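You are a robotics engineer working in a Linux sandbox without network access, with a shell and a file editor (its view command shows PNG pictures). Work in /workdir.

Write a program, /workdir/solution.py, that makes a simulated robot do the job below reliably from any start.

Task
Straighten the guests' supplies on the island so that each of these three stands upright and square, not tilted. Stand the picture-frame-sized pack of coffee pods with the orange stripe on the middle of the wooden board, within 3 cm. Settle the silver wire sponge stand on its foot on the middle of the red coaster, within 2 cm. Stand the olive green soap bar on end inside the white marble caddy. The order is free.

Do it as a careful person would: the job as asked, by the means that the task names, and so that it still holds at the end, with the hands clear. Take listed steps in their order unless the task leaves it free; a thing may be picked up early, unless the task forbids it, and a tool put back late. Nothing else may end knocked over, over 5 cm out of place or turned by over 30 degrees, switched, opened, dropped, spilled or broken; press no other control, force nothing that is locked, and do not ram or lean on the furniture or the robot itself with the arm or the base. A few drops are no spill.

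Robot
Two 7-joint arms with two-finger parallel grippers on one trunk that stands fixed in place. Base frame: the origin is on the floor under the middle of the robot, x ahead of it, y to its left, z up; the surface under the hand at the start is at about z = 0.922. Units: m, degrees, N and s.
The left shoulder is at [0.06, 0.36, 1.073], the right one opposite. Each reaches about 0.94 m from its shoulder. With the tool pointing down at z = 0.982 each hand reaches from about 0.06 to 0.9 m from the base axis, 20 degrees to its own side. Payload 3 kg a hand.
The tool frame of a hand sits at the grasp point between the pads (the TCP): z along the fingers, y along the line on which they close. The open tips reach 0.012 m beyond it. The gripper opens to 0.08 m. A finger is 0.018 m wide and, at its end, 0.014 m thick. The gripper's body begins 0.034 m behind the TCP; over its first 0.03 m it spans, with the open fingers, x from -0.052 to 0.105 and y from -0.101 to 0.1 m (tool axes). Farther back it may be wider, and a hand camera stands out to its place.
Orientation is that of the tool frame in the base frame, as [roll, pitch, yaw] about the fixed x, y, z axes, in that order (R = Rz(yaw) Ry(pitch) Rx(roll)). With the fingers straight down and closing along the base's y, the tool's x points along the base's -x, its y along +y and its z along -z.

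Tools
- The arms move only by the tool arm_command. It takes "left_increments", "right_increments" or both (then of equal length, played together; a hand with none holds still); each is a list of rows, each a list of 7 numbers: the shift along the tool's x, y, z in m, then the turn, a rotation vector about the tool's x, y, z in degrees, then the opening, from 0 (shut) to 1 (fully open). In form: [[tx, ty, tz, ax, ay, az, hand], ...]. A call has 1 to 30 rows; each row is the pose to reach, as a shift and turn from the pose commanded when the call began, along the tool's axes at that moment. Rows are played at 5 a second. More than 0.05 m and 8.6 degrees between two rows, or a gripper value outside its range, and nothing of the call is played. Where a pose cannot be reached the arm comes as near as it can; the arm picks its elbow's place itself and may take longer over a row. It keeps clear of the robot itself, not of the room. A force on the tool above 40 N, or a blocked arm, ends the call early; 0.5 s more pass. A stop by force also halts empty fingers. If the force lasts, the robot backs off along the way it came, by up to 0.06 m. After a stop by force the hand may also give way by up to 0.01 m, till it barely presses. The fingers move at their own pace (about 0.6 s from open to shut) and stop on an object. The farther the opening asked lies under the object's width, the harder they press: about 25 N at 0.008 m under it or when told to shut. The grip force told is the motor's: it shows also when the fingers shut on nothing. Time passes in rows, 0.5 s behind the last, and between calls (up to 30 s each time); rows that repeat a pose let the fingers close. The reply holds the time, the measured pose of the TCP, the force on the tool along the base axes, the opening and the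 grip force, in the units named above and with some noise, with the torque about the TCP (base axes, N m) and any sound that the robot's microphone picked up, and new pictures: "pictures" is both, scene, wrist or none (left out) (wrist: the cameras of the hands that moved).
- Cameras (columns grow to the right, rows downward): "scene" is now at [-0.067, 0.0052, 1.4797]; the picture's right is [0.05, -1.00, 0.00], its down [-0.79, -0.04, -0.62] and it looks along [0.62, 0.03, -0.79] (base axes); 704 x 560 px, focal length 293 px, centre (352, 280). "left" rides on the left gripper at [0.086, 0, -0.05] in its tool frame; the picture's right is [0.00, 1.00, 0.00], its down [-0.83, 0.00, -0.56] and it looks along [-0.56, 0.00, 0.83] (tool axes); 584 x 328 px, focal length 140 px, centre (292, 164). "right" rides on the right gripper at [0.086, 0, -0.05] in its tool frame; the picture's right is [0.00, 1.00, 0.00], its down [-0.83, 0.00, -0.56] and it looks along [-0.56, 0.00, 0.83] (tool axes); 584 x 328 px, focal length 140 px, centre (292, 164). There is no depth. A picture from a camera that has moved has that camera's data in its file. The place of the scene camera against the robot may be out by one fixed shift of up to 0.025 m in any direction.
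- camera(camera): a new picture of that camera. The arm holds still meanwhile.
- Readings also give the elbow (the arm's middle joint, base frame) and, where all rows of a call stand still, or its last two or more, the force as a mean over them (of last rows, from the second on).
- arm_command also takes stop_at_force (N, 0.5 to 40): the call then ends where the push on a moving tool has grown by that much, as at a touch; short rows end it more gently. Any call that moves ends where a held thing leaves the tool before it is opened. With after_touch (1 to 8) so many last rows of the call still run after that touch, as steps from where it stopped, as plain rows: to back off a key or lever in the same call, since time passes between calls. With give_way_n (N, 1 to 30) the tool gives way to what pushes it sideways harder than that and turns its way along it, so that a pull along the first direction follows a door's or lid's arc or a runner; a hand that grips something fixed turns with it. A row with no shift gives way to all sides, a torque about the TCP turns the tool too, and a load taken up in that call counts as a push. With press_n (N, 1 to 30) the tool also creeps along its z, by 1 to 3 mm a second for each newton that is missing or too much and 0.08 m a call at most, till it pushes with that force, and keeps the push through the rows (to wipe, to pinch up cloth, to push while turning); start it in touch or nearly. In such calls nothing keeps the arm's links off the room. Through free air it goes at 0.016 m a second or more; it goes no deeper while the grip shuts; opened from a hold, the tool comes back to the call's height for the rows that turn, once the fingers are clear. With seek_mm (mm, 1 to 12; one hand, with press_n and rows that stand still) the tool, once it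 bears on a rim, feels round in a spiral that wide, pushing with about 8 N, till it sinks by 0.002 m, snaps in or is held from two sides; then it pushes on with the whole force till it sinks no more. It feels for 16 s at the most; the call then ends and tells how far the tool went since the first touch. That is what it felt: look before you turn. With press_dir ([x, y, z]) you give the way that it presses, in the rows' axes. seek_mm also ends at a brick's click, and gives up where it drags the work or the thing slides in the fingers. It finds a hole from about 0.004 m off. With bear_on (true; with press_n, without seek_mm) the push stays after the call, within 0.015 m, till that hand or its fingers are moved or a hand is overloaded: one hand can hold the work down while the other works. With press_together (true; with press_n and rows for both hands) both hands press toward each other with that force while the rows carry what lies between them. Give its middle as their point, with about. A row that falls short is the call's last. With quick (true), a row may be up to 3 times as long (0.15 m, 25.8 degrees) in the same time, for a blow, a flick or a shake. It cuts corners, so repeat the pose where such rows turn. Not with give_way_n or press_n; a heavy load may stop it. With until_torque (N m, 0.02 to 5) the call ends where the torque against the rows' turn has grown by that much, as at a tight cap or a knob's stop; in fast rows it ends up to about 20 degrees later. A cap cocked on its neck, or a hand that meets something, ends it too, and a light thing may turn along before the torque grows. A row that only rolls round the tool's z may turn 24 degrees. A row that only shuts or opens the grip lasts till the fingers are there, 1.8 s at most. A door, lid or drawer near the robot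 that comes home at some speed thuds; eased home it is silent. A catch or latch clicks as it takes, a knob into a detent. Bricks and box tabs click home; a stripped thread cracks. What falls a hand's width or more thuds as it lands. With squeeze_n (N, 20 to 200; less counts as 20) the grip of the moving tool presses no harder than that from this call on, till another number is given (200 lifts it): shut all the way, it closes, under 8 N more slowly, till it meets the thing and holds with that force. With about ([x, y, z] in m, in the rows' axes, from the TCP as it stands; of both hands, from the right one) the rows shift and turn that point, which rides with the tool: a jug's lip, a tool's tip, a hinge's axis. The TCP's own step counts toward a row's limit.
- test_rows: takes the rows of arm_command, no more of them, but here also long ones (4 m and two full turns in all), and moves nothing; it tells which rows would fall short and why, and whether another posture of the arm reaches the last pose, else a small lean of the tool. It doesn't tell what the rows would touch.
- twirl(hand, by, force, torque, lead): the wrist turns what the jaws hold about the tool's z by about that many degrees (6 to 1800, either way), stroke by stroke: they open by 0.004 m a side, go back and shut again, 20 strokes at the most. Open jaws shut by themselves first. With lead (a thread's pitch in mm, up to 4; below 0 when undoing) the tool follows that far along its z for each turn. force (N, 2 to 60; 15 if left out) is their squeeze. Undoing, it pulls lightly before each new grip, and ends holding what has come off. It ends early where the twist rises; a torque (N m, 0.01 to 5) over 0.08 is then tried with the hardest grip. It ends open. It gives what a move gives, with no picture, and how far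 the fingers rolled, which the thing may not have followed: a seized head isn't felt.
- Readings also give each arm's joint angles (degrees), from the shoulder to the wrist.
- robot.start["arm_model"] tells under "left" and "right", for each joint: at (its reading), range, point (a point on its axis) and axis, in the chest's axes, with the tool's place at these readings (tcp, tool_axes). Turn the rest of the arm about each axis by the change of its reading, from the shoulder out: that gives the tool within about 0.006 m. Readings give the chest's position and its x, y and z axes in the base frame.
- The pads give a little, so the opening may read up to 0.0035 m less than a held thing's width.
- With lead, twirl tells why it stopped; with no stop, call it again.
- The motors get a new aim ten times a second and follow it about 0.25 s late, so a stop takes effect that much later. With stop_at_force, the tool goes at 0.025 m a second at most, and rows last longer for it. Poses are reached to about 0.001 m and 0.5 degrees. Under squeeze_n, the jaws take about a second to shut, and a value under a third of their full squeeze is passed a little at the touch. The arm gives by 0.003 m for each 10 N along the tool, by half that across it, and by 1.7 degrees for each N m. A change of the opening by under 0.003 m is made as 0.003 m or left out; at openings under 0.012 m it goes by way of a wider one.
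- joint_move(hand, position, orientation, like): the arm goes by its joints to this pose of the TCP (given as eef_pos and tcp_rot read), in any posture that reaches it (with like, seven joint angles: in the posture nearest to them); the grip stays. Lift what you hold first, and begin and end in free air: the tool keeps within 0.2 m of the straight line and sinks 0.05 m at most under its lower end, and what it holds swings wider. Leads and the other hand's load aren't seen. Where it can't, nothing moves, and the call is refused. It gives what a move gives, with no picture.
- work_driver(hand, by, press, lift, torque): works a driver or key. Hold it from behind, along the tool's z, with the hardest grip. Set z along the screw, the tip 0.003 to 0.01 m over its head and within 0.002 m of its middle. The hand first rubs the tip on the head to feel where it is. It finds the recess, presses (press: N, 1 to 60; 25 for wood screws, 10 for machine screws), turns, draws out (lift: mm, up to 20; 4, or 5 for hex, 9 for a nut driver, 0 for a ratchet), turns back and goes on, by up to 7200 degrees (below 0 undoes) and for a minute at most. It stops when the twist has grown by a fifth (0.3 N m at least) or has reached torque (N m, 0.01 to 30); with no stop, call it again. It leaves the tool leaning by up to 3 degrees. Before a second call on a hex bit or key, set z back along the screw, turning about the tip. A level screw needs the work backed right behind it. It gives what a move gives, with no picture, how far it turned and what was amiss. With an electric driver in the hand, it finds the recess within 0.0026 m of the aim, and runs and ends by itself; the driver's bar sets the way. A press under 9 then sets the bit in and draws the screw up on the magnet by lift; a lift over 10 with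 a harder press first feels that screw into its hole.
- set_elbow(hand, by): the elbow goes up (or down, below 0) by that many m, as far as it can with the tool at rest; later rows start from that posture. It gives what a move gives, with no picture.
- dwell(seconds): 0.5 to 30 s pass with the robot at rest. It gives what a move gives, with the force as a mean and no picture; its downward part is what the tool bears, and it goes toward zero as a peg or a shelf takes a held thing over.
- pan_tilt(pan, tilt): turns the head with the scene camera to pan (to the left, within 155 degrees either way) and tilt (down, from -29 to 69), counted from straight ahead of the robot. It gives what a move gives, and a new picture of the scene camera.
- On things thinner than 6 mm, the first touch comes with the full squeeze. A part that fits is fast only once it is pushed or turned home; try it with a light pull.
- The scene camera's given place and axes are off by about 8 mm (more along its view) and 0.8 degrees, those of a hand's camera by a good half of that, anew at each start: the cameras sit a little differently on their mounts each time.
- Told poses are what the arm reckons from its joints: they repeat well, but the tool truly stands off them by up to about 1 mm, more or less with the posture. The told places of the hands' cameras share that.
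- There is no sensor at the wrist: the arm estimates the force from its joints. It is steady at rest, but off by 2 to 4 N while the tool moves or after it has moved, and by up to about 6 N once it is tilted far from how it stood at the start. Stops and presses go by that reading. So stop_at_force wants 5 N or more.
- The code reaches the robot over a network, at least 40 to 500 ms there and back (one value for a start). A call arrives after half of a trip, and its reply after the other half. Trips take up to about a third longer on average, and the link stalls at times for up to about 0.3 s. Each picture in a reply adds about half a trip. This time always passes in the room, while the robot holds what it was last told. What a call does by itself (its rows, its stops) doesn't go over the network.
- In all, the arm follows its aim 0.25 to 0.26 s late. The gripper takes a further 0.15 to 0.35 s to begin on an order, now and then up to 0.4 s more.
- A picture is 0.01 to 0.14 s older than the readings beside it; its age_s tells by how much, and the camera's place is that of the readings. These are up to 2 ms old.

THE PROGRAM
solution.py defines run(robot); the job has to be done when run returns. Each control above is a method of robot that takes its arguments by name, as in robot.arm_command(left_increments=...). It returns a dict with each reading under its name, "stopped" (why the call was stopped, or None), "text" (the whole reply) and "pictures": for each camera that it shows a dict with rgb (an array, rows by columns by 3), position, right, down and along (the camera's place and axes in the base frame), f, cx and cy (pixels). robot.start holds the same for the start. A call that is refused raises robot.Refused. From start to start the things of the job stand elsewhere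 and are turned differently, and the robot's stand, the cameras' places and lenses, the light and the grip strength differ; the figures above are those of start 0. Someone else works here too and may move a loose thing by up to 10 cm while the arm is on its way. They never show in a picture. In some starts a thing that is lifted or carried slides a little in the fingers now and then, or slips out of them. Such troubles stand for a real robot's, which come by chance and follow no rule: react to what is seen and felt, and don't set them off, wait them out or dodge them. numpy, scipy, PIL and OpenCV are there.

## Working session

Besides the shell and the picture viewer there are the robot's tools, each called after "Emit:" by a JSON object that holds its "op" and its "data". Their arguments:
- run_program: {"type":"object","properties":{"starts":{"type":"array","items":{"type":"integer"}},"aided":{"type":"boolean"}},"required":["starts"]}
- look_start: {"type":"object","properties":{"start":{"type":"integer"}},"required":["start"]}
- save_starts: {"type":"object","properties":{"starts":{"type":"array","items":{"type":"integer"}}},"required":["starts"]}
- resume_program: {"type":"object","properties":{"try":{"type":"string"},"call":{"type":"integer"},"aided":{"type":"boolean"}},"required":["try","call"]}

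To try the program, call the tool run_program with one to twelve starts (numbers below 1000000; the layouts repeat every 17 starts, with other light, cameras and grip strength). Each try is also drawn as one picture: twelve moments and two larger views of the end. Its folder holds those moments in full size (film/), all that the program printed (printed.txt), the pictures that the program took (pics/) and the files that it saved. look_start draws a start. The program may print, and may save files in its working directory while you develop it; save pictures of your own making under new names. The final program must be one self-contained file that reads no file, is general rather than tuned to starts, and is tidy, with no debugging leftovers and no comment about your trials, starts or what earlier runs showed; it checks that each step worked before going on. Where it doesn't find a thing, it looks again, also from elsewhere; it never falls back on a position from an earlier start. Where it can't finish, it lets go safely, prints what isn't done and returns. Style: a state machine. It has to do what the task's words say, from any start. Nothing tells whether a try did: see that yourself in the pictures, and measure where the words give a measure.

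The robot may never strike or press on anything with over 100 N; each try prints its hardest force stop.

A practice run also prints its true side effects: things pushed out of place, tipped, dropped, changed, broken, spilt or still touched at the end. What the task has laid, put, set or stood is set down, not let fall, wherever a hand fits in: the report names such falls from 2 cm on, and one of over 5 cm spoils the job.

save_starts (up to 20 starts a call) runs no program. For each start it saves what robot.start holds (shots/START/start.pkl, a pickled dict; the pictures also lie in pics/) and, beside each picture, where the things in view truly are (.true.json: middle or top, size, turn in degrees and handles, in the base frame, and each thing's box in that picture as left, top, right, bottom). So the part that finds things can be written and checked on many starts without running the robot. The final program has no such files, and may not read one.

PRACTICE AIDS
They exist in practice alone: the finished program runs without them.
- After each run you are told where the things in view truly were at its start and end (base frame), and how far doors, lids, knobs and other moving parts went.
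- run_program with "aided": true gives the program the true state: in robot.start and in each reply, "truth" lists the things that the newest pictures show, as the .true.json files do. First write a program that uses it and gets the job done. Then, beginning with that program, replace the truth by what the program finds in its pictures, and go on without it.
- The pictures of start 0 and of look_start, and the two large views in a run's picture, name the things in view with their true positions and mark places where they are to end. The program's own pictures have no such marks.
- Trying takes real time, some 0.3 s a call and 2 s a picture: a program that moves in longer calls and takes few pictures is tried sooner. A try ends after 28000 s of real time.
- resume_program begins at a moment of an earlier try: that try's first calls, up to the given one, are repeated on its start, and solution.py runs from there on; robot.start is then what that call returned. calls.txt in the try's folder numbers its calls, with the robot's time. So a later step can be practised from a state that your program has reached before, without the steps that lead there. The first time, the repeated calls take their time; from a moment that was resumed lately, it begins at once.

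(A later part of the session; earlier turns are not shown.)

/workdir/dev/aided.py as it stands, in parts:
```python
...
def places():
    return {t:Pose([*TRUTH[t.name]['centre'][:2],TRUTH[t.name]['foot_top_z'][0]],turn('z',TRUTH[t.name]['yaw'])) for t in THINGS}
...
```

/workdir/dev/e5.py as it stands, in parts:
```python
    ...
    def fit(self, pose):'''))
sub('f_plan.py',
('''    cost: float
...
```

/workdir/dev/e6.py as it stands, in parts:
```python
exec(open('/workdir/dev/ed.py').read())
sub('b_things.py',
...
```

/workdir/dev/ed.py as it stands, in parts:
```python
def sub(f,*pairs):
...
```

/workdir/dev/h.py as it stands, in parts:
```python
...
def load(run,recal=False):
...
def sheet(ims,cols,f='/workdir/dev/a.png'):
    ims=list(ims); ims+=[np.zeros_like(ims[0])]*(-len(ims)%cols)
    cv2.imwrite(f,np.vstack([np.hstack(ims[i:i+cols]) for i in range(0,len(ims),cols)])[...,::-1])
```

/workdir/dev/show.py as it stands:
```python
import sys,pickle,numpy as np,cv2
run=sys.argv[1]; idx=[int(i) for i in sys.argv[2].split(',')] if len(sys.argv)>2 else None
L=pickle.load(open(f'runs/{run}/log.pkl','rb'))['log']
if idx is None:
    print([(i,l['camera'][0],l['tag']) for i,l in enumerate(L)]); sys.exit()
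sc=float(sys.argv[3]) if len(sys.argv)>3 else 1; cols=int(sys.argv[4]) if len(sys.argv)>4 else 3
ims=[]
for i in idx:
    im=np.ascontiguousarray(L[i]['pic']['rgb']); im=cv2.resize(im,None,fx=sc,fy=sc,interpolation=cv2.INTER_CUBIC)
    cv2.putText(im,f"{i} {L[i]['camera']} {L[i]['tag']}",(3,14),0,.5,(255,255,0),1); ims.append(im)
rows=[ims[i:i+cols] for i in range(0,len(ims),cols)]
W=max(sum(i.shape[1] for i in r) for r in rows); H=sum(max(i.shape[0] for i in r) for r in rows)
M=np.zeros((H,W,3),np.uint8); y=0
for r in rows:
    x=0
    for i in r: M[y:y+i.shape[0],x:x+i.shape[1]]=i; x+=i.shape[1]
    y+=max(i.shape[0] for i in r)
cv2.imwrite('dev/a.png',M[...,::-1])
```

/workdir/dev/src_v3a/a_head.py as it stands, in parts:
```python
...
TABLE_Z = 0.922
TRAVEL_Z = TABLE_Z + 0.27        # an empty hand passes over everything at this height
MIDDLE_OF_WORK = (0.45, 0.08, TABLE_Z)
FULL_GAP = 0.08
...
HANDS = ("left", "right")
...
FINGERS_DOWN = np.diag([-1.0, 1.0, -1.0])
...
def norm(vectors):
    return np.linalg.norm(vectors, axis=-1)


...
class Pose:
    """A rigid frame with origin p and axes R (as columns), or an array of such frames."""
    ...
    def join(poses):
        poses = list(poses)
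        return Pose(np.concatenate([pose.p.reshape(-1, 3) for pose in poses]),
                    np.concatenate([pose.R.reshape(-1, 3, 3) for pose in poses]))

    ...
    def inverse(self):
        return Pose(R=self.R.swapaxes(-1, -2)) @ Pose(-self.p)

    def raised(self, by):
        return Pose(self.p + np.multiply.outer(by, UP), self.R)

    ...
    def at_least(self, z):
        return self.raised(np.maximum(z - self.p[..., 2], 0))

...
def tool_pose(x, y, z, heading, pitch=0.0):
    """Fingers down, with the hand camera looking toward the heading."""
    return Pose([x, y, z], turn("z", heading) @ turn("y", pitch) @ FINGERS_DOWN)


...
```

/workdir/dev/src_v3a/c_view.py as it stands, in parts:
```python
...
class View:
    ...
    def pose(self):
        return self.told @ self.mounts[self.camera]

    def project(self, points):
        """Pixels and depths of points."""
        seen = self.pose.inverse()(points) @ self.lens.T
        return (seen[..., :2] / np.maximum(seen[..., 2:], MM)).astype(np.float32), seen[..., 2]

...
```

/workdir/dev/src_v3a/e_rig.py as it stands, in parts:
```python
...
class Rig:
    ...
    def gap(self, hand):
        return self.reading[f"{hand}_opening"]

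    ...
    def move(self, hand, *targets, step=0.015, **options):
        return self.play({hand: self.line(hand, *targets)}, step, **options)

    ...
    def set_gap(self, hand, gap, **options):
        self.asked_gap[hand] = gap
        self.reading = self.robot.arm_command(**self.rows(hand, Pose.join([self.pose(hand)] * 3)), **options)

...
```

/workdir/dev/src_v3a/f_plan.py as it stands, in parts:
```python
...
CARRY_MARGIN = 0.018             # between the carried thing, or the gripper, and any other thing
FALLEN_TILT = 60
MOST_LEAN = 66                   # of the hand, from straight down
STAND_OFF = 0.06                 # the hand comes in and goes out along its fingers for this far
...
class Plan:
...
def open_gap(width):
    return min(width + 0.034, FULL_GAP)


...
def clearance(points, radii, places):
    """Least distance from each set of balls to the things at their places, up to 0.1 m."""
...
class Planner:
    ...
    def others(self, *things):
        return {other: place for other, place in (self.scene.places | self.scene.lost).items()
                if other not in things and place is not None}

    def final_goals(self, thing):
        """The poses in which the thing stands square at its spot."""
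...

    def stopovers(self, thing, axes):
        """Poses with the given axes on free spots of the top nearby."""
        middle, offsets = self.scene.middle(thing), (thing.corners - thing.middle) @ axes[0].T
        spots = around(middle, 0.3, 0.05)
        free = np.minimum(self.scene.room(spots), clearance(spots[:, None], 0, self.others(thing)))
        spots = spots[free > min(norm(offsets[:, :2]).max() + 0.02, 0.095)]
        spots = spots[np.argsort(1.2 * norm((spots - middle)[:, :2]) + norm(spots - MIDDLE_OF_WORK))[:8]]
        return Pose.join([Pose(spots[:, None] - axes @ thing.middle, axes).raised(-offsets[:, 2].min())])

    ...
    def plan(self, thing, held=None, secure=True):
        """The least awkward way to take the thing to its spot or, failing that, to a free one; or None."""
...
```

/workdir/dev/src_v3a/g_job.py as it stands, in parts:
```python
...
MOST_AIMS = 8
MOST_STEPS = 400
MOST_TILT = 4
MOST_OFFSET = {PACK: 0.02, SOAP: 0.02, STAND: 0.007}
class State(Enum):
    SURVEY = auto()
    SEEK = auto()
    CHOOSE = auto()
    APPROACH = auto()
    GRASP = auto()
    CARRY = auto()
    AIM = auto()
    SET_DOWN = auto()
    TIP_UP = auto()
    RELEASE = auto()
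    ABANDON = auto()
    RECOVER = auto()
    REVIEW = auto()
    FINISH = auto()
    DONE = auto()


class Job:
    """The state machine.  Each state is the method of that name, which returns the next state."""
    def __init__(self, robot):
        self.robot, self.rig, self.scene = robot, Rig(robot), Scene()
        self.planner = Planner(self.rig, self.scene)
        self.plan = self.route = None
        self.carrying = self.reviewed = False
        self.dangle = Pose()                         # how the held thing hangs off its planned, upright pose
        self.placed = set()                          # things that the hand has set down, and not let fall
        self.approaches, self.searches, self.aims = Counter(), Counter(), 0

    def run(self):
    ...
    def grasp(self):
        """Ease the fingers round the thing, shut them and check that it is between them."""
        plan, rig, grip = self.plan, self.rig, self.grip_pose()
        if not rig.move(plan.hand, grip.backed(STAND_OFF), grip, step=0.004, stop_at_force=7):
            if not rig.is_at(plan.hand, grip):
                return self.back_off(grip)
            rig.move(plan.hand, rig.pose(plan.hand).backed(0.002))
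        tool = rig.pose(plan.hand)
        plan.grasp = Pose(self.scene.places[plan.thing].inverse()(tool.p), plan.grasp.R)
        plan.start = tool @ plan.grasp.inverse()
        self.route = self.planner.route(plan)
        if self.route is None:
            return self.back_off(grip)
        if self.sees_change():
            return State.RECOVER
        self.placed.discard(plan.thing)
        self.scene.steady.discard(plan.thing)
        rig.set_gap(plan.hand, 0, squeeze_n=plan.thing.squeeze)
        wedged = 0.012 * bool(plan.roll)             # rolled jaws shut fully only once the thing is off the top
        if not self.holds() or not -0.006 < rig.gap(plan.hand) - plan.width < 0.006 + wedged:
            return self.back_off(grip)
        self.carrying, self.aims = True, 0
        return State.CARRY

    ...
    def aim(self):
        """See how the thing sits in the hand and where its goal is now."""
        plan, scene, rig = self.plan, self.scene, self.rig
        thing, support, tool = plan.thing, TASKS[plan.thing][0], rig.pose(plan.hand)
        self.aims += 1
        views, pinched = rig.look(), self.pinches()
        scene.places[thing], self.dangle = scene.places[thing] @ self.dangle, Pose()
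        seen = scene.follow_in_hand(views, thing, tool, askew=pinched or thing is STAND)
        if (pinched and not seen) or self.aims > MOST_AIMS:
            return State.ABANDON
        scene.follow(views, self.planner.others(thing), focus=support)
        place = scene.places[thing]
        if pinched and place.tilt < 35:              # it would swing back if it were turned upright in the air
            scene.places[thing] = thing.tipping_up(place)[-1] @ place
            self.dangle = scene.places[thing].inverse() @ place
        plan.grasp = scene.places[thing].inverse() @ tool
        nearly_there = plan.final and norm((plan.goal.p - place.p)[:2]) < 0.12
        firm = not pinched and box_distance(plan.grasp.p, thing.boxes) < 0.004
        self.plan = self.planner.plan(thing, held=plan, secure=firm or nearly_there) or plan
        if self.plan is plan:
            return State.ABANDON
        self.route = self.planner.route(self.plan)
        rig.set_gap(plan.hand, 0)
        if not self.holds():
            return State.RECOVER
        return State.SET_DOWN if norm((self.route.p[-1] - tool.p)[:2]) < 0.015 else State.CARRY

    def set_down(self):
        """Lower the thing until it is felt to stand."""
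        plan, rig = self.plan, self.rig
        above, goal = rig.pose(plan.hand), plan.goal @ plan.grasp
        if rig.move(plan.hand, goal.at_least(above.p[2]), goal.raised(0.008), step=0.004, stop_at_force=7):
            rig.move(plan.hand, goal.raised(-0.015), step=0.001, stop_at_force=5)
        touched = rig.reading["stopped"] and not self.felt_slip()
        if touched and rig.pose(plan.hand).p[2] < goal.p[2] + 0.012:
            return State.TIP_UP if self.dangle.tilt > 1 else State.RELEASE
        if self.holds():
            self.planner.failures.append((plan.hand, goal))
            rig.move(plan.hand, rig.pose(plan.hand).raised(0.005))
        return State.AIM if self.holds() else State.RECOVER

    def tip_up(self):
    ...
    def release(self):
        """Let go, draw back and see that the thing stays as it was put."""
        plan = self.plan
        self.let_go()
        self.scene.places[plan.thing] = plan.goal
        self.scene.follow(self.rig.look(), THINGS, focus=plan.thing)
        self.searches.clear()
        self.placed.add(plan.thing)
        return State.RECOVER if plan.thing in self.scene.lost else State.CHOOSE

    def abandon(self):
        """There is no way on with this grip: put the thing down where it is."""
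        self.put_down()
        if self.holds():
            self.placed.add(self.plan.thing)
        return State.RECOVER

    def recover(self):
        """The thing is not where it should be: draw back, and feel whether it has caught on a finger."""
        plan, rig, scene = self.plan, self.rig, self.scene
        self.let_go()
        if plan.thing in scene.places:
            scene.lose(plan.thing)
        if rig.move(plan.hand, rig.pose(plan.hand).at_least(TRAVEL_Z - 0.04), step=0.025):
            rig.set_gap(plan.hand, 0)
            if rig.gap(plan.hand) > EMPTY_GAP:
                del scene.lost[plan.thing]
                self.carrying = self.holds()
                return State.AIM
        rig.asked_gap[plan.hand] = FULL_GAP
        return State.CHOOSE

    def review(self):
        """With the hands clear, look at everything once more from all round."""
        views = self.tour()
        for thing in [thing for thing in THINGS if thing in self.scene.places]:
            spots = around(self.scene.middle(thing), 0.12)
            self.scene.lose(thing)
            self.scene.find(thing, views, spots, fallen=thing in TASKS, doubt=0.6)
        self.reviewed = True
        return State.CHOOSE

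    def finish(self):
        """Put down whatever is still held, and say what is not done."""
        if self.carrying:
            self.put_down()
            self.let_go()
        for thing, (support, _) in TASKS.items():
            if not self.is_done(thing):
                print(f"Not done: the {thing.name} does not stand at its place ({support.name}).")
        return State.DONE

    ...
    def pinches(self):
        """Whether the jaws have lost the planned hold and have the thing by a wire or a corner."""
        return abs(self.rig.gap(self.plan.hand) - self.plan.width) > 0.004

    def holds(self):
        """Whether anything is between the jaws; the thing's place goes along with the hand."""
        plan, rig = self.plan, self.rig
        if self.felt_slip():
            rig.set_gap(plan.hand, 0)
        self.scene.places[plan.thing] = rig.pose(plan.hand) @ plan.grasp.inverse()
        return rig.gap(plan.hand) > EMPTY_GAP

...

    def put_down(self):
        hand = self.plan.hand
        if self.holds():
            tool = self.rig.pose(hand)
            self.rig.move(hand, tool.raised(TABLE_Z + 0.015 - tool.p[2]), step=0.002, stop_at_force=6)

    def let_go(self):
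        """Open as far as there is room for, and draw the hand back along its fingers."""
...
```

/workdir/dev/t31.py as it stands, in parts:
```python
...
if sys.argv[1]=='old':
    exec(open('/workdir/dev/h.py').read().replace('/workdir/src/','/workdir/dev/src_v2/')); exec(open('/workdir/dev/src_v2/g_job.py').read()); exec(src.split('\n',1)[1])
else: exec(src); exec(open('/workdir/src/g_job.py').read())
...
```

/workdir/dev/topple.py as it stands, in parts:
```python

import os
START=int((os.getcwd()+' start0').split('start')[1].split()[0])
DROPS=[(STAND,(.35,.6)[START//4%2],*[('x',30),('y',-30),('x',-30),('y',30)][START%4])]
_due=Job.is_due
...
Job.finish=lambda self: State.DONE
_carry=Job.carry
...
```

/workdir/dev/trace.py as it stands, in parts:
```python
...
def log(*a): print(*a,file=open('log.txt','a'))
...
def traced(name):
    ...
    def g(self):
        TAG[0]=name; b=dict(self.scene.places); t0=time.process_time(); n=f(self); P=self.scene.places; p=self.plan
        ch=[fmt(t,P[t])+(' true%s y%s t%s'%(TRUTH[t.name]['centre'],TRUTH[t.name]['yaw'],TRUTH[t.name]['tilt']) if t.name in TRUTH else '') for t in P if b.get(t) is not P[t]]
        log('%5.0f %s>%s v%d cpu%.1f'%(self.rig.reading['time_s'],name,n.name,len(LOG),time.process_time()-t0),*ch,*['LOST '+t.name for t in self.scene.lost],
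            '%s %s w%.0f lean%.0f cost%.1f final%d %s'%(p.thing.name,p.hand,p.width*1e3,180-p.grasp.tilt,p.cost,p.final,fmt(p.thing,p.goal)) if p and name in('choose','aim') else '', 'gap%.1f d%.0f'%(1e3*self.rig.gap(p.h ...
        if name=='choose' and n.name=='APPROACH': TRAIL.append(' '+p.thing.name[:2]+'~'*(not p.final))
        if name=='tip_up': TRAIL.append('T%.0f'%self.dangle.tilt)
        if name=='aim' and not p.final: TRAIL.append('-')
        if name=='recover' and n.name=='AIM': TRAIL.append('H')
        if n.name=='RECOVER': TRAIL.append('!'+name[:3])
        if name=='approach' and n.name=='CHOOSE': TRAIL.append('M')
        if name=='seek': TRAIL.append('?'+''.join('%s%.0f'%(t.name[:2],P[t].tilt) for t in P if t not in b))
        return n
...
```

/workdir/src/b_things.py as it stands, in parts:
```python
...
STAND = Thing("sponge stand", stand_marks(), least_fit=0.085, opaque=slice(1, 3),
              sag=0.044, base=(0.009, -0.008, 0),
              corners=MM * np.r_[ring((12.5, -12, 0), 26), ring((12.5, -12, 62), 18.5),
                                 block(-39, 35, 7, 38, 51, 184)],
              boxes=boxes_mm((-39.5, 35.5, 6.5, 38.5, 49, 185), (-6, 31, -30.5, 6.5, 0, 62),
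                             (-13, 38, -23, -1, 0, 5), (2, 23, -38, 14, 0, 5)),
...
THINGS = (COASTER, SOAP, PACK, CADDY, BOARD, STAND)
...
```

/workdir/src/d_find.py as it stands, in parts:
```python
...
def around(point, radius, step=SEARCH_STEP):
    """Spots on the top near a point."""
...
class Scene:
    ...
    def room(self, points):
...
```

```bash
cd /workdir && grep -A22 DROP runs/023_start100/log.txt | cut -c1-200; grep -A18 DROP runs/023_start107/log.txt | cut -c1-200; python dev/show.py 023_start100 | cut -c1-900;  python dev/show.py 023_start107 | cut -c1-900
```

```text
DROP (0.6, 'x', 30)
   84 recover>AIM v19 cpu0.0 spon(242 111 1168 y-121 t31) true[0.236, -0.062, 1.014] y-123.0 t0  gap4.6 d0
   84 aim>ABANDON v22 cpu0.6 spon(242 111 1168 y-121 t31) true[0.161, 0.143, 1.169] y-120.0 t29 sponge stand left w32 lean0 cost3.9 final1 spon(397 153 1019 y-121 t0) gap4.6 d0
   play:  ['left hand out of reach, approached as far as the arm can: row 14 (row 14: joint 2, 4 at its end (1 is at the shoulder); short by 0.004 m and 0.0 degrees)']
  109 abandon>RECOVER v22 cpu0.0 spon(242 109 996 y-121 t31) true[0.161, 0.143, 1.169] y-120.0 t29  gap4.6 d0
  117 recover>AIM v22 cpu0.0 spon(218 125 1084 y-121 t31) true[0.161, 0.143, 1.169] y-120.0 t29  gap3.9 d0
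  117 aim>ABANDON v25 cpu0.6 spon(218 125 1084 y-121 t31) true[0.138, 0.156, 1.083] y-116.0 t29 sponge stand left w32 lean0 cost3.9 final1 spon(397 153 1019 y-121 t0) gap3.9 d0
   play:  ['left hand out of reach, approached as far as the arm can: row 10 (row 10: joint 2, 4 at its end (1 is at the shoulder); short by 0.004 m and 0.0 degrees)']
  128 abandon>RECOVER v25 cpu0.0 spon(217 125 1026 y-121 t30) true[0.138, 0.156, 1.083] y-116.0 t29  gap3.9 d0
  136 recover>AIM v25 cpu0.0 spon(192 140 1083 y-121 t31) true[0.138, 0.156, 1.083] y-116.0 t29  gap3.9 d0
  136 aim>ABANDON v28 cpu0.7 spon(192 140 1083 y-121 t31) true[0.113, 0.173, 1.083] y-113.0 t31 sponge stand left w32 lean0 cost3.9 final1 spon(397 153 1019 y-121 t0) gap3.9 d0
   play:  ['left hand out of reach, approached as far as the arm can: row 14 (row 14: joint 2, 4 at its end (1 is at the shoulder); short by 0.004 m and 0.0 degrees)']
  149 abandon>RECOVER v28 cpu0.0 spon(192 139 1018 y-121 t31) true[0.113, 0.173, 1.083] y-113.0 t31  gap3.9 d0
  159 recover>AIM v28 cpu0.0 spon(166 154 1083 y-121 t31) true[0.113, 0.173, 1.083] y-113.0 t31  gap3.9 d0
  159 aim>ABANDON v31 cpu0.7 spon(166 154 1083 y-121 t31) true[0.086, 0.187, 1.082] y-113.0 t31 sponge stand left w32 lean0 cost3.9 final1 spon(397 153 1019 y-121 t0) gap3.9 d0
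   play:  ['left hand out of reach, approached as far as the arm can: row 10 (row 10: joint 2, 4 at its end (1 is at the shoulder); short by 0.004 m and 0.0 degrees)']
  170 abandon>RECOVER v31 cpu0.0 spon(166 153 1027 y-121 t31) true[0.086, 0.187, 1.082] y-113.0 t31  gap3.9 d0
  179 recover>AIM v31 cpu0.0 spon(139 168 1084 y-121 t32) true[0.086, 0.187, 1.082] y-113.0 t31  gap3.9 d0
  179 aim>ABANDON v34 cpu0.7 spon(139 168 1084 y-121 t32) true[0.059, 0.199, 1.082] y-115.0 t28 sponge stand left w32 lean0 cost3.9 final1 spon(397 153 1019 y-121 t0) gap3.9 d0
   play:  ['left hand out of reach, approached as far as the arm can: row 9 (row 9: joint 2, 4 at its end (1 is at the shoulder); short by 0.004 m and 0.0 degrees)']
  190 abandon>RECOVER v34 cpu0.0 spon(138 168 1029 y-121 t32) true[0.059, 0.199, 1.082] y-115.0 t28  gap3.9 d0
  199 recover>AIM v34 cpu0.0 spon(111 183 1084 y-121 t32) true[0.059, 0.199, 1.082] y-115.0 t28  gap5.1 d0
  199 aim>ABANDON v37 cpu0.7 spon(111 183 1084 y-121 t32) true[0.03, 0.216, 1.082] y-123.0 t26 sponge stand left w32 lean0 cost3.9 final1 spon(397 153 1019 y-121 t0) gap5.1 d0
DROP (0.35, 'y', 30)
   77 recover>AIM v19 cpu0.0 spon(340 2 1142 y67 t30) true[0.267, -0.165, 1.014] y67.0 t0  gap50.5 d0
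   77 aim>ABANDON v22 cpu0.7 spon(340 2 1142 y67 t30) true[0.298, 0.006, 1.122] y6.0 t15 sponge stand left w32 lean0 cost3.8 final1 spon(254 43 1019 y53 t0) gap50.5 d0
   play: stopped in row 12 (left hand): the force on the tool changed by as much as was asked; the  []
   93 abandon>RECOVER v22 cpu0.0 spon(341 3 1040 y67 t30) true[0.298, 0.006, 1.122] y6.0 t15  gap50.5 d0
  101 recover>AIM v22 cpu0.0 spon(354 29 1095 y67 t30) true[0.298, 0.006, 1.122] y6.0 t15  gap50.5 d0
  101 aim>ABANDON v25 cpu0.6 spon(354 29 1095 y67 t30) true[0.312, 0.033, 1.075] y6.0 t15 sponge stand left w32 lean0 cost3.8 final1 spon(254 43 1019 y53 t0) gap50.5 d0
   play: stopped in row 10 (left hand): the force on the tool changed by as much as was asked; the  []
  111 abandon>RECOVER v25 cpu0.0 spon(354 29 1041 y67 t30) true[0.312, 0.033, 1.075] y6.0 t15  gap50.5 d0
  119 recover>AIM v25 cpu0.0 spon(365 57 1095 y67 t30) true[0.312, 0.033, 1.075] y6.0 t15  gap50.5 d0
  119 aim>ABANDON v28 cpu0.6 spon(365 57 1095 y67 t30) true[0.324, 0.061, 1.075] y6.0 t15 sponge stand left w32 lean0 cost3.8 final1 spon(254 43 1019 y53 t0) gap50.5 d0
   play: stopped in row 11 (left hand): the force on the tool changed by as much as was asked; the  []
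  130 abandon>RECOVER v28 cpu0.0 spon(365 57 1040 y67 t30) true[0.324, 0.061, 1.075] y6.0 t15  gap50.5 d0
  138 recover>AIM v28 cpu0.0 spon(377 85 1095 y67 t30) true[0.324, 0.061, 1.075] y6.0 t15  gap50.5 d0
  138 aim>ABANDON v31 cpu0.6 spon(377 85 1095 y67 t30) true[0.335, 0.089, 1.076] y5.0 t15 sponge stand left w32 lean0 cost3.8 final1 spon(254 43 1019 y53 t0) gap50.5 d0
   play: stopped in row 10 (left hand): the force on the tool changed by as much as was asked; the  []
  148 abandon>RECOVER v31 cpu0.0 spon(377 85 1041 y67 t30) true[0.335, 0.089, 1.076] y5.0 t15  gap50.5 d0
  157 recover>AIM v31 cpu0.0 spon(389 112 1096 y67 t30) true[0.335, 0.089, 1.076] y5.0 t15  gap50.5 d0
  157 aim>ABANDON v34 cpu0.7 spon(389 112 1096 y67 t30) true[0.348, 0.116, 1.076] y6.0 t14 sponge stand left w32 lean0 cost3.8 final1 spon(254 43 1019 y53 t0) gap50.5 d0
[(0, 'l', 'survey'), (1, 'r', 'survey'), (2, 's', 'survey'), (3, 'l', 'survey'), (4, 'r', 'survey'), (5, 'l', 'survey'), (6, 'r', 'survey'), (7, 'l', 'survey'), (8, 'r', 'survey'), (9, 's', 'survey'), (10, 'l', 'approach'), (11, 'r', 'approach'), (12, 's', 'approach'), (13, 'l', 'approach'), (14, 'r', 'approach'), (15, 's', 'approach'), (16, 'l', 'grasp'), (17, 'r', 'grasp'), (18, 's', 'grasp'), (19, 'l', 'aim'), (20, 'r', 'aim'), (21, 's', 'aim'), (22, 'l', 'aim'), (23, 'r', 'aim'), (24, 's', 'aim'), (25, 'l', 'aim'), (26, 'r', 'aim'), (27, 's', 'aim'), (28, 'l', 'aim'), (29, 'r', 'aim'), (30, 's', 'aim'), (31, 'l', 'aim'), (32, 'r', 'aim'), (33, 's', 'aim'), (34, 'l', 'aim'), (35, 'r', 'aim'), (36, 's', 'aim'), (37, 'l', 'aim'), (38, 'r', 'aim'), (39, 's', 'aim'), (40, 'l', 'aim'), (41, 'r', 'aim'), (42, 's', 'aim'), (43, 'l', 'aim'), (44, 'r', 'aim'), (45, 's', 'aim'), (46, 'l', 'aim'
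[(0, 'l', 'survey'), (1, 'r', 'survey'), (2, 's', 'survey'), (3, 'l', 'survey'), (4, 'r', 'survey'), (5, 'l', 'survey'), (6, 'r', 'survey'), (7, 'l', 'survey'), (8, 'r', 'survey'), (9, 's', 'survey'), (10, 'l', 'approach'), (11, 'r', 'approach'), (12, 's', 'approach'), (13, 'l', 'approach'), (14, 'r', 'approach'), (15, 's', 'approach'), (16, 'l', 'grasp'), (17, 'r', 'grasp'), (18, 's', 'grasp'), (19, 'l', 'aim'), (20, 'r', 'aim'), (21, 's', 'aim'), (22, 'l', 'aim'), (23, 'r', 'aim'), (24, 's', 'aim'), (25, 'l', 'aim'), (26, 'r', 'aim'), (27, 's', 'aim'), (28, 'l', 'aim'), (29, 'r', 'aim'), (30, 's', 'aim'), (31, 'l', 'aim'), (32, 'r', 'aim'), (33, 's', 'aim'), (34, 'l', 'aim'), (35, 'r', 'aim'), (36, 's', 'aim'), (37, 'l', 'aim'), (38, 'r', 'aim'), (39, 's', 'aim'), (40, 'l', 'aim'), (41, 'r', 'aim'), (42, 's', 'aim'), (43, 'l', 'aim'), (44, 'r', 'aim'), (45, 's', 'aim'), (46, 'l', 'aim'
```

```bash
cd /workdir && cat > dev/t36.py <<'E'
exec(open('/workdir/dev/h.py').read())
ims=[]
for run,idx in (('023_start100',(19,20,21)),('023_start107',(19,20,21)),('023_start107',(25,26,27))):
    V,rig=load(run)
    for i in idx:
        v=V[i]; rig.reading=v.reading; T=rig.pose('left')
        c=v.project(T(np.array([[0,0,.03]])))[0][0]; s={'left':1.4,'right':4,'scene':2.2}[v.camera]
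        A=np.array([[s,0,220-s*c[0]],[0,s,180-s*c[1]]],float); ims.append(cv2.warpAffine(v.rgb,A,(440,360),flags=cv2.INTER_CUBIC))
sheet(ims,3)
E
python dev/t36.py
```

```text
(no output)
```

View /workdir/dev/a.png

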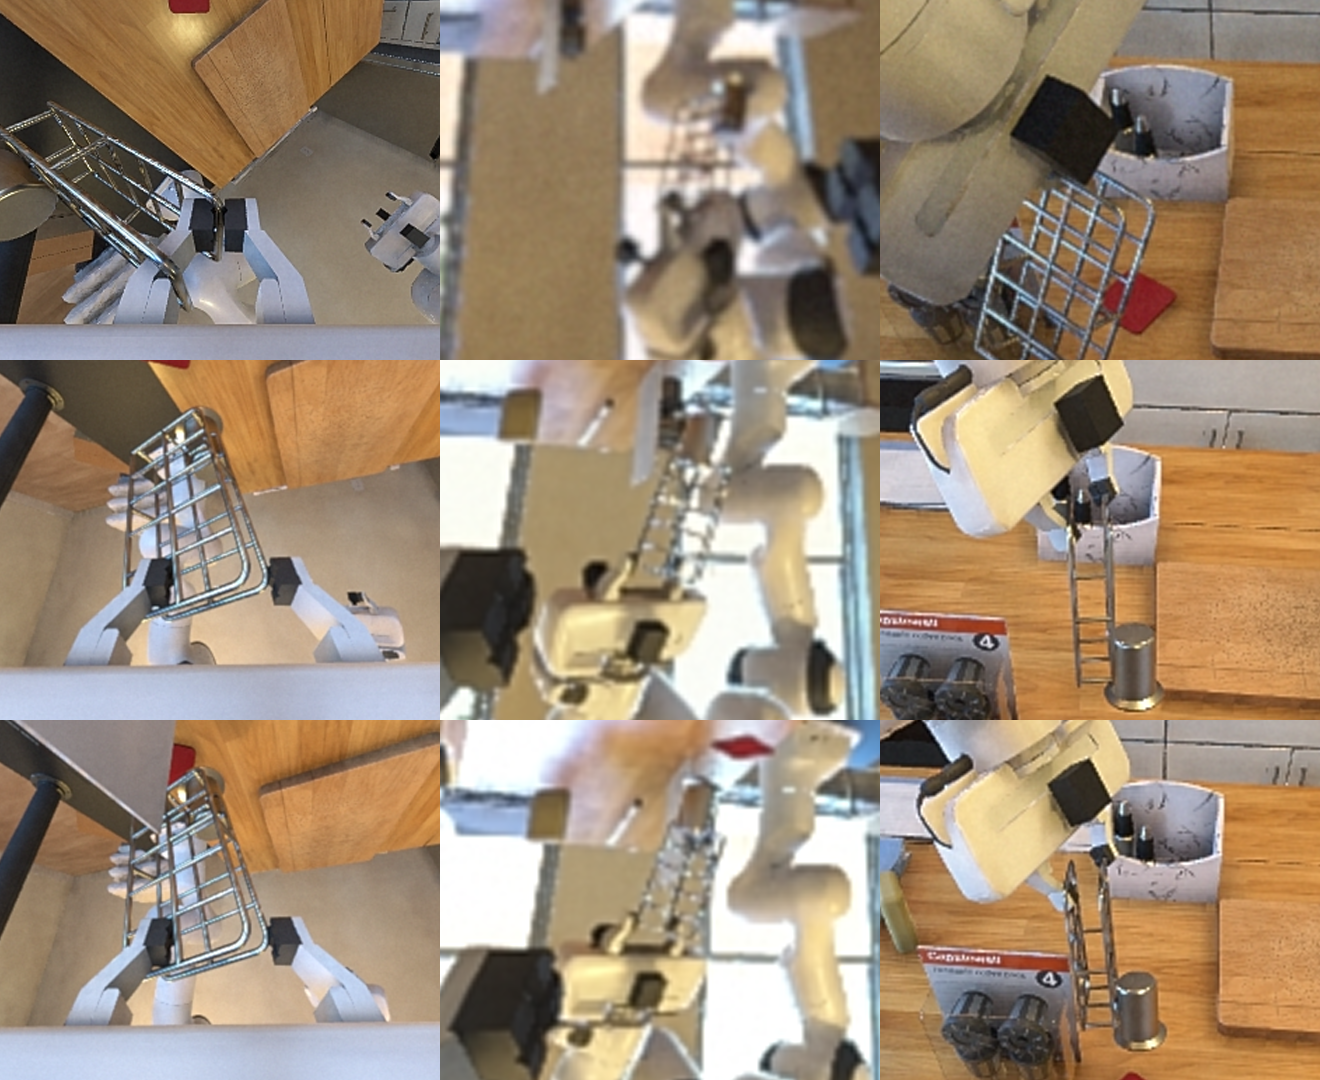

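```bash
cd /workdir && python - <<'E'
exec(open('/workdir/dev/ed.py').read())
sub('g_job.py',
("MOST_STEPS = 400\n","MOST_SNAGS = 5\nMOST_STEPS = 400\n"),
("    RECOVER = auto()\n","    RECOVER = auto()\n    UNHOOK = auto()\n"),
("        self.approaches, self.searches, self.aims = Counter(), Counter(), 0\n",
 "        self.approaches, self.searches = Counter(), Counter()\n        self.aims = self.snags = 0                   # since the last grip\n"),
("        self.carrying, self.aims = True, 0\n","        self.carrying, self.aims, self.snags = True, 0, 0\n"),
("""                self.carrying = self.holds()
                return State.AIM
        rig.asked_gap[plan.hand] = FULL_GAP
        return State.CHOOSE
""",'''                self.carrying = self.holds()
                self.snags += 1
                return State.AIM if self.snags == 1 else State.UNHOOK
        rig.asked_gap[plan.hand] = FULL_GAP
        return State.CHOOSE

    def unhook(self):
        """A finger has gone through the thing: lay it on a free spot, with the fingers straight down."""
        hand, rig = self.plan.hand, self.rig
        spots = self.planner.free_spots(self.plan.thing, 0.095)
        if self.snags > MOST_SNAGS or not len(spots):
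            return State.FINISH
        high = rig.pose(hand).at_least(TRAVEL_Z + 0.11)
        heading = (high @ Pose(R=FINGERS_DOWN)).yaw
        rig.move(hand, high, tool_pose(*spots[0, :2], high.p[2], heading))
        self.lower()
        rig.set_gap(hand, open_gap(rig.gap(hand)))
        self.lower()
        return State.RECOVER
'''),
("""        self.put_down()
        if self.holds():
            self.placed.add(self.plan.thing)
""","""        if self.holds():
            self.lower()
        if self.holds():
            self.placed.add(self.plan.thing)
"""),
("""            self.put_down()
            self.let_go()
""","""            self.lower()
            self.let_go()
"""),
("""    def put_down(self):
        hand = self.plan.hand
        if self.holds():
            tool = self.rig.pose(hand)
            self.rig.move(hand, tool.raised(TABLE_Z + 0.015 - tool.p[2]), step=0.002, stop_at_force=6)
""",'''    def lower(self):
        """Bring the hand straight down till it, or what it holds, meets something."""
        tool = self.rig.pose(self.plan.hand)
        self.rig.move(self.plan.hand, tool.raised(TABLE_Z + 0.015 - tool.p[2]), step=0.002, stop_at_force=6)
'''),
("        if self.carrying:\n","        if self.carrying and self.holds():\n"))
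sub('f_plan.py',
("    def stopovers(self, thing, axes):","        return Pose.join([Pose(spots[:, None] - axes @ thing.middle, axes).raised(",
'''    def free_spots(self, thing, radius):
        """Spots of the top near the thing with so much room around them, the handiest first."""
        middle = self.scene.middle(thing)
        spots = around(middle, 0.3, 0.05)
        spots = spots[np.minimum(self.scene.room(spots), clearance(spots[:, None], 0, self.others(thing))) > radius]
        return spots[np.argsort(1.2 * norm((spots - middle)[:, :2]) + norm(spots - MIDDLE_OF_WORK))[:8]]

    def stopovers(self, thing, axes):
        """Poses with the given axes on free spots."""
        offsets = (thing.corners - thing.middle) @ axes[0].T
        spots = self.free_spots(thing, min(norm(offsets[:, :2]).max() + 0.02, AMPLE_ROOM))
'''),
("FALLEN_TILT = 60\n","AMPLE_ROOM = 0.095               # around a spot on which any of the things can be laid\nFALLEN_TILT = 60\n"))
sub('g_job.py',("self.plan.thing, 0.095)","self.plan.thing, AMPLE_ROOM)"))
E
cat dev/ed.py; grep -n -A16 "def free_spots" src/f_plan.py; awk 'length>115' src/*.py; sh dev/build.sh dev/trace.py dev/topple.py
```

```text
def sub(f,*pairs):
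    f=f if '/' in f else 'src/'+f
    s=open('/workdir/'+f).read()
    for p in pairs:
        if len(p)==3:
            i=s.index(p[0]); j=s.index(p[1],i) if p[1] else len(s); s=s[:i]+p[2]+s[j:]
        else:
            assert p[0] in s,(f,p[0]); s=s.replace(*p)
    open('/workdir/'+f,'w').write(s)
102:    def free_spots(self, thing, radius):
103-        """Spots of the top near the thing with so much room around them, the handiest first."""
104-        middle = self.scene.middle(thing)
105-        spots = around(middle, 0.3, 0.05)
106-        spots = spots[np.minimum(self.scene.room(spots), clearance(spots[:, None], 0, self.others(thing))) > radius]
107-        return spots[np.argsort(1.2 * norm((spots - middle)[:, :2]) + norm(spots - MIDDLE_OF_WORK))[:8]]
108-
109-    def stopovers(self, thing, axes):
110-        """Poses with the given axes on free spots."""
111-        offsets = (thing.corners - thing.middle) @ axes[0].T
112-        spots = self.free_spots(thing, min(norm(offsets[:, :2]).max() + 0.02, AMPLE_ROOM))
113-        return Pose.join([Pose(spots[:, None] - axes @ thing.middle, axes).raised(-offsets[:, 2].min())])
114-
115-    def handiest(self, thing, goals):
116-        """Of some lying poses, those from which the thing is easiest to stand up."""
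117-        cost = np.full(len(goals), np.inf)
118-        for hand, (width, extra, poses) in itertools.product(HANDS, grasps(thing)):
        spots = spots[np.minimum(self.scene.room(spots), clearance(spots[:, None], 0, self.others(thing))) > radius]
1640 solution.py
```

```bash
cd /workdir && python - <<'E'
exec(open('/workdir/dev/ed.py').read())
sub('f_plan.py',("        spots = spots[np.minimum(self.scene.room(spots), clearance(spots[:, None], 0, self.others(thing))) > radius]\n",
"        room = np.minimum(self.scene.room(spots), clearance(spots[:, None], 0, self.others(thing)))\n        spots = spots[room > radius]\n"))
E
sh dev/build.sh dev/trace.py dev/topple.py
```

```text
1641 solution.py
```

Emit:
{"op": "run_program", "data": {"starts": [100,107], "aided": true}}

```text
start 100: the program ran to its end; ended at 217 s after 92 calls; force stops 0; side effects: sponge stand is still touched; picture: runs/024_start100/film.png
truly, at the start (base frame, m): pack of refillable pods middle [0.321, 0.294, 1.004], turned -90.0 degrees; serving board top [0.426, -0.109, 0.944], turned -90.0 degrees; wire sponge stand middle [0.236, -0.062, 1.014], turned -123.0 degrees; silicone coaster middle [0.385, 0.148, 0.924], turned -31.0 degrees; olive soap bar middle [0.582, 0.301, 0.968], turned 101.0 degrees; marble caddy well top [0.596, 0.141, 0.929], turned -90.0 degrees; wooden board middle [0.426, -0.109, 0.933], turned -90.0 degrees; marble caddy middle [0.596, 0.141, 0.985], turned -90.0 degrees; bottle stopper middle [0.579, 0.162, 0.975], turned -96.0 degrees; bottle stopper middle [0.61, 0.193, 0.983], turned -96.0 degrees; sprung end of the grey-tipped tension rod middle [0.3, 0.517, 0.93], slid to -0.0 (shut 0.0, open 0.05); hand towel middle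 [0.525, 0.649, 0.933], its own corners [[0.436, 0.51, 0.925], [0.444, 0.507, 0.93], [0.451, 0.509, 0.936], [0.438, 0.525, 0.941]], 26% lying open; hand towel middle [0.739, 0.449, 0.928], its own corners [[0.651, 0.167, 0.925], [0.654, 0.167, 0.931], [0.657, 0.724, 0.931], [0.654, 0.727, 0.925]], 53% lying open; sprung end of the white-tipped tension rod middle [0.542, -0.369, 0.885], slid to -0.0 (shut 0.0, open 0.05)
truly, at the end (base frame, m): pack of refillable pods middle [0.316, 0.295, 1.004], turned -87.0 degrees; serving board top [0.427, -0.109, 0.944], turned -90.0 degrees; wire sponge stand middle [0.466, 0.375, 1.249], turned -76.0 degrees; silicone coaster middle [0.385, 0.148, 0.924], turned -31.0 degrees; olive soap bar middle [0.582, 0.301, 0.968], turned 101.0 degrees; bottle stopper middle [0.61, 0.193, 0.983], turned -96.0 degrees; bottle stopper middle [0.579, 0.162, 0.975], turned -96.0 degrees; sprung end of the white-tipped tension rod middle [0.542, -0.369, 0.885], slid to -0.0 (shut 0.0, open 0.05)
truly, parts that move: sprung end of the grey-tipped tension rod slides from 0 (shut) to 50 (open) mm: -0 at the start, -0 to -0 on the way, -0 at the end; sprung end of the white-tipped tension rod slides from 0 (shut) to 50 (open) mm: -0 at the start, -0 to -0 on the way, -0 at the end; right island drawer slides from 0 (shut) to 300 (open) mm: 0 at the start, 0 to 0 on the way, 0 at the end; left island drawer slides from 0 (shut) to 300 (open) mm: 0 at the start, 0 to 0 on the way, 0 at the end
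 sp!DROPH--T10 spM???

start 107: the program ran to its end; ended at 140 s after 73 calls; force stops 0; side effects: none; picture: runs/024_start107/film.png
truly, at the start (base frame, m): pack of refillable pods middle [0.295, 0.176, 1.004], turned -90.0 degrees; serving board top [0.476, -0.209, 0.944], turned -90.0 degrees; wire sponge stand middle [0.267, -0.165, 1.014], turned 67.0 degrees; silicone coaster middle [0.265, 0.045, 0.924], turned 144.0 degrees; olive soap bar middle [0.491, 0.362, 0.968], turned -151.0 degrees; marble caddy well top [0.647, 0.041, 0.929], turned -90.0 degrees; wooden board middle [0.476, -0.209, 0.933], turned -90.0 degrees; sprung end of the grey-tipped tension rod middle [0.35, 0.417, 0.93], slid to -0.0 (shut 0.0, open 0.05); bottle stopper middle [0.661, 0.093, 0.983], turned -96.0 degrees; bottle stopper middle [0.63, 0.062, 0.975], turned -96.0 degrees; marble caddy middle [0.647, 0.041, 0.985], turned -90.0 degrees; sprung end of the white-tipped tension rod middle [0.592, -0.469, 0.885], slid to -0.0 (shut 0.0, open 0.05); hand towel middle [0.575, 0.548, 0.933], its own corners [[0.487, 0.41, 0.925], [0.494, 0.407, 0.93], [0.501, 0.409, 0.936], [0.488, 0.425, 0.941]], 26% lying open; white-tipped tension rod middle [0.403, -0.469, 0.885], turned 0.0 degrees
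truly, at the end (base frame, m): pack of refillable pods middle [0.295, 0.176, 1.004], turned -90.0 degrees; serving board top [0.476, -0.209, 0.944], turned -90.0 degrees; wire sponge stand middle [0.268, 0.034, 1.019], turned 145.0 degrees; silicone coaster middle [0.265, 0.045, 0.924], turned 144.0 degrees; olive soap bar middle [0.491, 0.362, 0.968], turned -151.0 degrees; sprung end of the grey-tipped tension rod middle [0.35, 0.417, 0.93], slid to -0.0 (shut 0.0, open 0.05); hand towel middle [0.575, 0.548, 0.933], its own corners [[0.487, 0.41, 0.925], [0.494, 0.407, 0.93], [0.501, 0.409, 0.936], [0.488, 0.425, 0.941]], 26% lying open; grey-tipped tension rod middle [0.35, 0.605, 0.93], turned -90.0 degrees; wooden board middle [0.476, -0.209, 0.933], turned -90.0 degrees; right island drawer middle [0.381, -0.071, 0.784], slid to 0.0 (shut 0.0, open 0.3); bottle stopper middle [0.63, 0.062, 0.975], turned -96.0 degrees; marble caddy middle [0.647, 0.041, 0.985], turned -90.0 degrees; bottle stopper middle [0.661, 0.093, 0.983], turned -96.0 degrees; left island drawer middle [0.381, 0.488, 0.784], slid to 0.0 (shut 0.0, open 0.3); hand towel middle [0.789, 0.349, 0.928], its own corners [[0.701, 0.067, 0.925], [0.704, 0.067, 0.931], [0.707, 0.624, 0.931], [0.705, 0.626, 0.925]], 53% lying open
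truly, parts that move: sprung end of the grey-tipped tension rod slides from 0 (shut) to 50 (open) mm: -0 at the start, -0 to -0 on the way, -0 at the end; sprung end of the white-tipped tension rod slides from 0 (shut) to 50 (open) mm: -0 at the start, -0 to -0 on the way, -0 at the end; right island drawer slides from 0 (shut) to 300 (open) mm: 0 at the start, 0 to 0 on the way, 0 at the end; left island drawer slides from 0 (shut) to 300 (open) mm: 0 at the start, 0 to 0 on the way, 0 at the end
 sp!DROP?sp0 sp
```

```bash
cd /workdir && grep -A32 DROP runs/024_start100/log.txt | cut -c1-220; grep -n "" runs/023_start107/calls.txt | sed -n 36,48p | cut -c1-110;  grep -n "" runs/023_start100/calls.txt | sed -n 36,48p | cut -c1-110
```

```text
DROP (0.6, 'x', 30)
   85 recover>AIM v19 cpu0.0 spon(241 111 1170 y-121 t30) true[0.236, -0.062, 1.014] y-123.0 t0  gap24.6 d0
   92 aim>CARRY v22 cpu4.0 spon(227 124 1137 y-130 t0) true[0.211, 0.121, 1.144] y-131.0 t10 sponge stand left w32 lean30 cost46.7 final0 spon(427 274 1014 y-160 t0) gap24.6 d10
  100 carry>AIM v22 cpu0.0 spon(427 274 1057 y-160 t0) true[0.211, 0.121, 1.144] y-131.0 t10  gap24.4 d10
  105 aim>SET_DOWN v25 cpu1.7 spon(426 274 1057 y-160 t0) true[0.41, 0.279, 1.064] y-161.0 t10 sponge stand left w32 lean30 cost34.7 final0 spon(426 274 1014 y-160 t0) gap24.4 d10
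   play: stopped in row 2 (left hand): the force on the tool changed by as much as was asked; the c []
  113 set_down>TIP_UP v25 cpu0.1  gap24.2 d10
  117 tip_up>RELEASE v25 cpu0.0  gap23.9 d10
  121 release>CHOOSE v28 cpu1.7 spon(379 281 1014 y-154 t0) true[0.418, 0.296, 1.065] y-160.0 t1  
  121 choose>APPROACH v28 cpu3.1 sponge stand left w32 lean0 cost13.5 final1 spon(397 153 1019 y-121 t0) 
  133 approach>CHOOSE v31 cpu1.6 pack(305 294 1004 y-86 t0) true[0.308, 0.294, 1.006] y-87.0 t6 LOST sponge stand  
  133 choose>SEEK v31 cpu0.0 LOST sponge stand sponge stand left w32 lean0 cost13.5 final1 spon(397 153 1019 y-121 t0) 
  147 seek>CHOOSE v38 cpu10.4 pack(316 296 1004 y-87 t0) true[0.316, 0.295, 1.004] y-87.0 t0 LOST sponge stand  
  147 choose>SEEK v38 cpu0.0 LOST sponge stand sponge stand left w32 lean0 cost13.5 final1 spon(397 153 1019 y-121 t0) 
  174 seek>CHOOSE v45 cpu30.0 LOST sponge stand  
  174 choose>SEEK v45 cpu0.0 LOST sponge stand sponge stand left w32 lean0 cost13.5 final1 spon(397 153 1019 y-121 t0) 
  216 seek>CHOOSE v52 cpu31.6 LOST sponge stand  
  216 choose>REVIEW v52 cpu0.0 LOST sponge stand  
  216 choose>FINISH v52 cpu0.0 LOST sponge stand  
36:36 74.9 s arm_command
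37:37 76.6 s arm_command
38:38 76.8 s camera
39:39 77.1 s camera
40:40 77.4 s camera
41:41 83.8 s arm_command
42:42 89.5 s arm_command
43:43 92.6 s arm_command
44:44 94.3 s arm_command
45:45 96.6 s arm_command
46:46 98.6 s arm_command
47:47 101.1 s arm_command
48:48 101.3 s camera
36:36 81.1 s arm_command
37:37 83.5 s arm_command
38:38 83.8 s camera
39:39 84.3 s camera
40:40 84.8 s camera
41:41 92.0 s arm_command
42:42 98.6 s arm_command
43:43 105.1 s arm_command
44:44 108.7 s arm_command
45:45 110.5 s arm_command
46:46 113.0 s arm_command
47:47 114.8 s arm_command
48:48 116.8 s arm_command
```

```bash
cd /workdir && python - <<'E'
exec(open('/workdir/dev/ed.py').read())
sub('g_job.py',
("""        plan = self.plan
        self.let_go()
        self.scene.places[plan.thing] = plan.goal
""","""        plan, pinched = self.plan, self.pinches()
        self.let_go()
        self.scene.places[plan.thing] = plan.goal
"""),
("return State.RECOVER if plan.thing in self.scene.lost else State.CHOOSE","return State.RECOVER if pinched or plan.thing in self.scene.lost else State.CHOOSE"))
E
cat > dev/mkhook.py <<'E'
import pickle,zlib,base64,sys,numpy as np
data={}
for a in sys.argv[1:]:
    run,i=a.split(':'); D=pickle.load(open(f'/workdir/runs/{run}/log.pkl','rb'))
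    data[int(run.split('start')[1])]=dict(room=(D['room']*500).clip(0,255).astype(np.uint8),mounts=D['mounts'],places=D['log'][int(i)]['places'])
open('/workdir/dev/hooked.py','w').write('''
import os,zlib,base64
START=int((os.getcwd()+' start0').split('start')[1].split()[0].split('_')[0])
DATA=pickle.loads(zlib.decompress(base64.b64decode(%r)))
_due=Job.is_due
Job.is_due=lambda self,t: t is STAND and _due(self,t)
Job.review=lambda self: setattr(self,'reviewed',True) or State.CHOOSE
def survey(self):
    d=DATA[START]; sc=self.scene; sc.room_map=d['room']/500; sc.lost={}
    sc.places={t:Pose(*d['places'][t.name]) for t in THINGS}; self.rig.mounts.update({k:Pose(*m) for k,m in d['mounts'].items()})
    P=sc.places[STAND]; h=min(HANDS,key=self.rig.gap); self.rig.asked_gap[h]=0
    self.plan=Plan(STAND,h,P.inverse()@self.rig.pose(h),.032,P,self.planner.final_goals(STAND)[0],True,0,.066,0)
    self.carrying=True; self.snags=1
    return State.AIM
Job.survey=survey
'''%base64.b64encode(zlib.compress(pickle.dumps(data))))
E
python dev/mkhook.py 023_start100:19 023_start107:19
sed -i "s/        if name=='recover' and n.name=='AIM': TRAIL.append('H')/        if name=='recover' and n.name in('AIM','UNHOOK'): TRAIL.append('H')/" dev/trace.py
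sh dev/build.sh dev/trace.py dev/hooked.py
```

```text
1632 solution.py
```

Emit:
{"op": "resume_program", "data": {"try": "023_start107", "call": 37, "aided": true}}

```text
start 107: the program ran to its end; ended at 277 s after 58 calls; force stops 0; side effects: sponge stand is still touched; picture: runs/025_start107/film.png
truly, at the start (base frame, m): pack of refillable pods middle [0.295, 0.176, 1.004], turned -90.0 degrees; serving board top [0.476, -0.209, 0.944], turned -90.0 degrees; wire sponge stand middle [0.267, -0.165, 1.014], turned 67.0 degrees; silicone coaster middle [0.265, 0.045, 0.924], turned 144.0 degrees; olive soap bar middle [0.491, 0.362, 0.968], turned -151.0 degrees; marble caddy well top [0.647, 0.041, 0.929], turned -90.0 degrees; wooden board middle [0.476, -0.209, 0.933], turned -90.0 degrees; sprung end of the grey-tipped tension rod middle [0.35, 0.417, 0.93], slid to -0.0 (shut 0.0, open 0.05); bottle stopper middle [0.661, 0.093, 0.983], turned -96.0 degrees; bottle stopper middle [0.63, 0.062, 0.975], turned -96.0 degrees; marble caddy middle [0.647, 0.041, 0.985], turned -90.0 degrees; sprung end of the white-tipped tension rod middle [0.592, -0.469, 0.885], slid to -0.0 (shut 0.0, open 0.05); hand towel middle [0.575, 0.548, 0.933], its own corners [[0.487, 0.41, 0.925], [0.494, 0.407, 0.93], [0.501, 0.409, 0.936], [0.488, 0.425, 0.941]], 26% lying open; white-tipped tension rod middle [0.403, -0.469, 0.885], turned 0.0 degrees
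truly, at the end (base frame, m): pack of refillable pods middle [0.295, 0.176, 1.004], turned -90.0 degrees; serving board top [0.476, -0.209, 0.944], turned -90.0 degrees; wire sponge stand middle [0.442, 0.055, 1.082], turned 8.0 degrees; silicone coaster middle [0.265, 0.045, 0.924], turned 144.0 degrees; olive soap bar middle [0.491, 0.362, 0.968], turned -151.0 degrees; bottle stopper middle [0.63, 0.062, 0.975], turned -96.0 degrees; marble caddy middle [0.647, 0.041, 0.985], turned -90.0 degrees; bottle stopper middle [0.661, 0.093, 0.983], turned -96.0 degrees; white-tipped tension rod middle [0.403, -0.469, 0.885], turned 0.0 degrees; wooden board middle [0.476, -0.209, 0.933], turned -90.0 degrees; sprung end of the white-tipped tension rod middle [0.592, -0.469, 0.885], slid to -0.0 (shut 0.0, open 0.05); right island drawer middle [0.381, -0.071, 0.784], slid to 0.0 (shut 0.0, open 0.3); sprung end of the grey-tipped tension rod middle [0.35, 0.417, 0.93], slid to -0.0 (shut 0.0, open 0.05)
truly, parts that move: sprung end of the grey-tipped tension rod slides from 0 (shut) to 50 (open) mm: -0 at the start, -0 to -0 on the way, -0 at the end; sprung end of the white-tipped tension rod slides from 0 (shut) to 50 (open) mm: -0 at the start, -0 to -0 on the way, -0 at the end; right island drawer slides from 0 (shut) to 300 (open) mm: 0 at the start, 0 to 0 on the way, 0 at the end
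Not done: the pack of pods does not stand at its place (wooden board).
Not done: the soap bar does not stand at its place (caddy).
Not done: the sponge stand does not stand at its place (coaster).
!abaH!unhH!unhH!unhH!unhH
```

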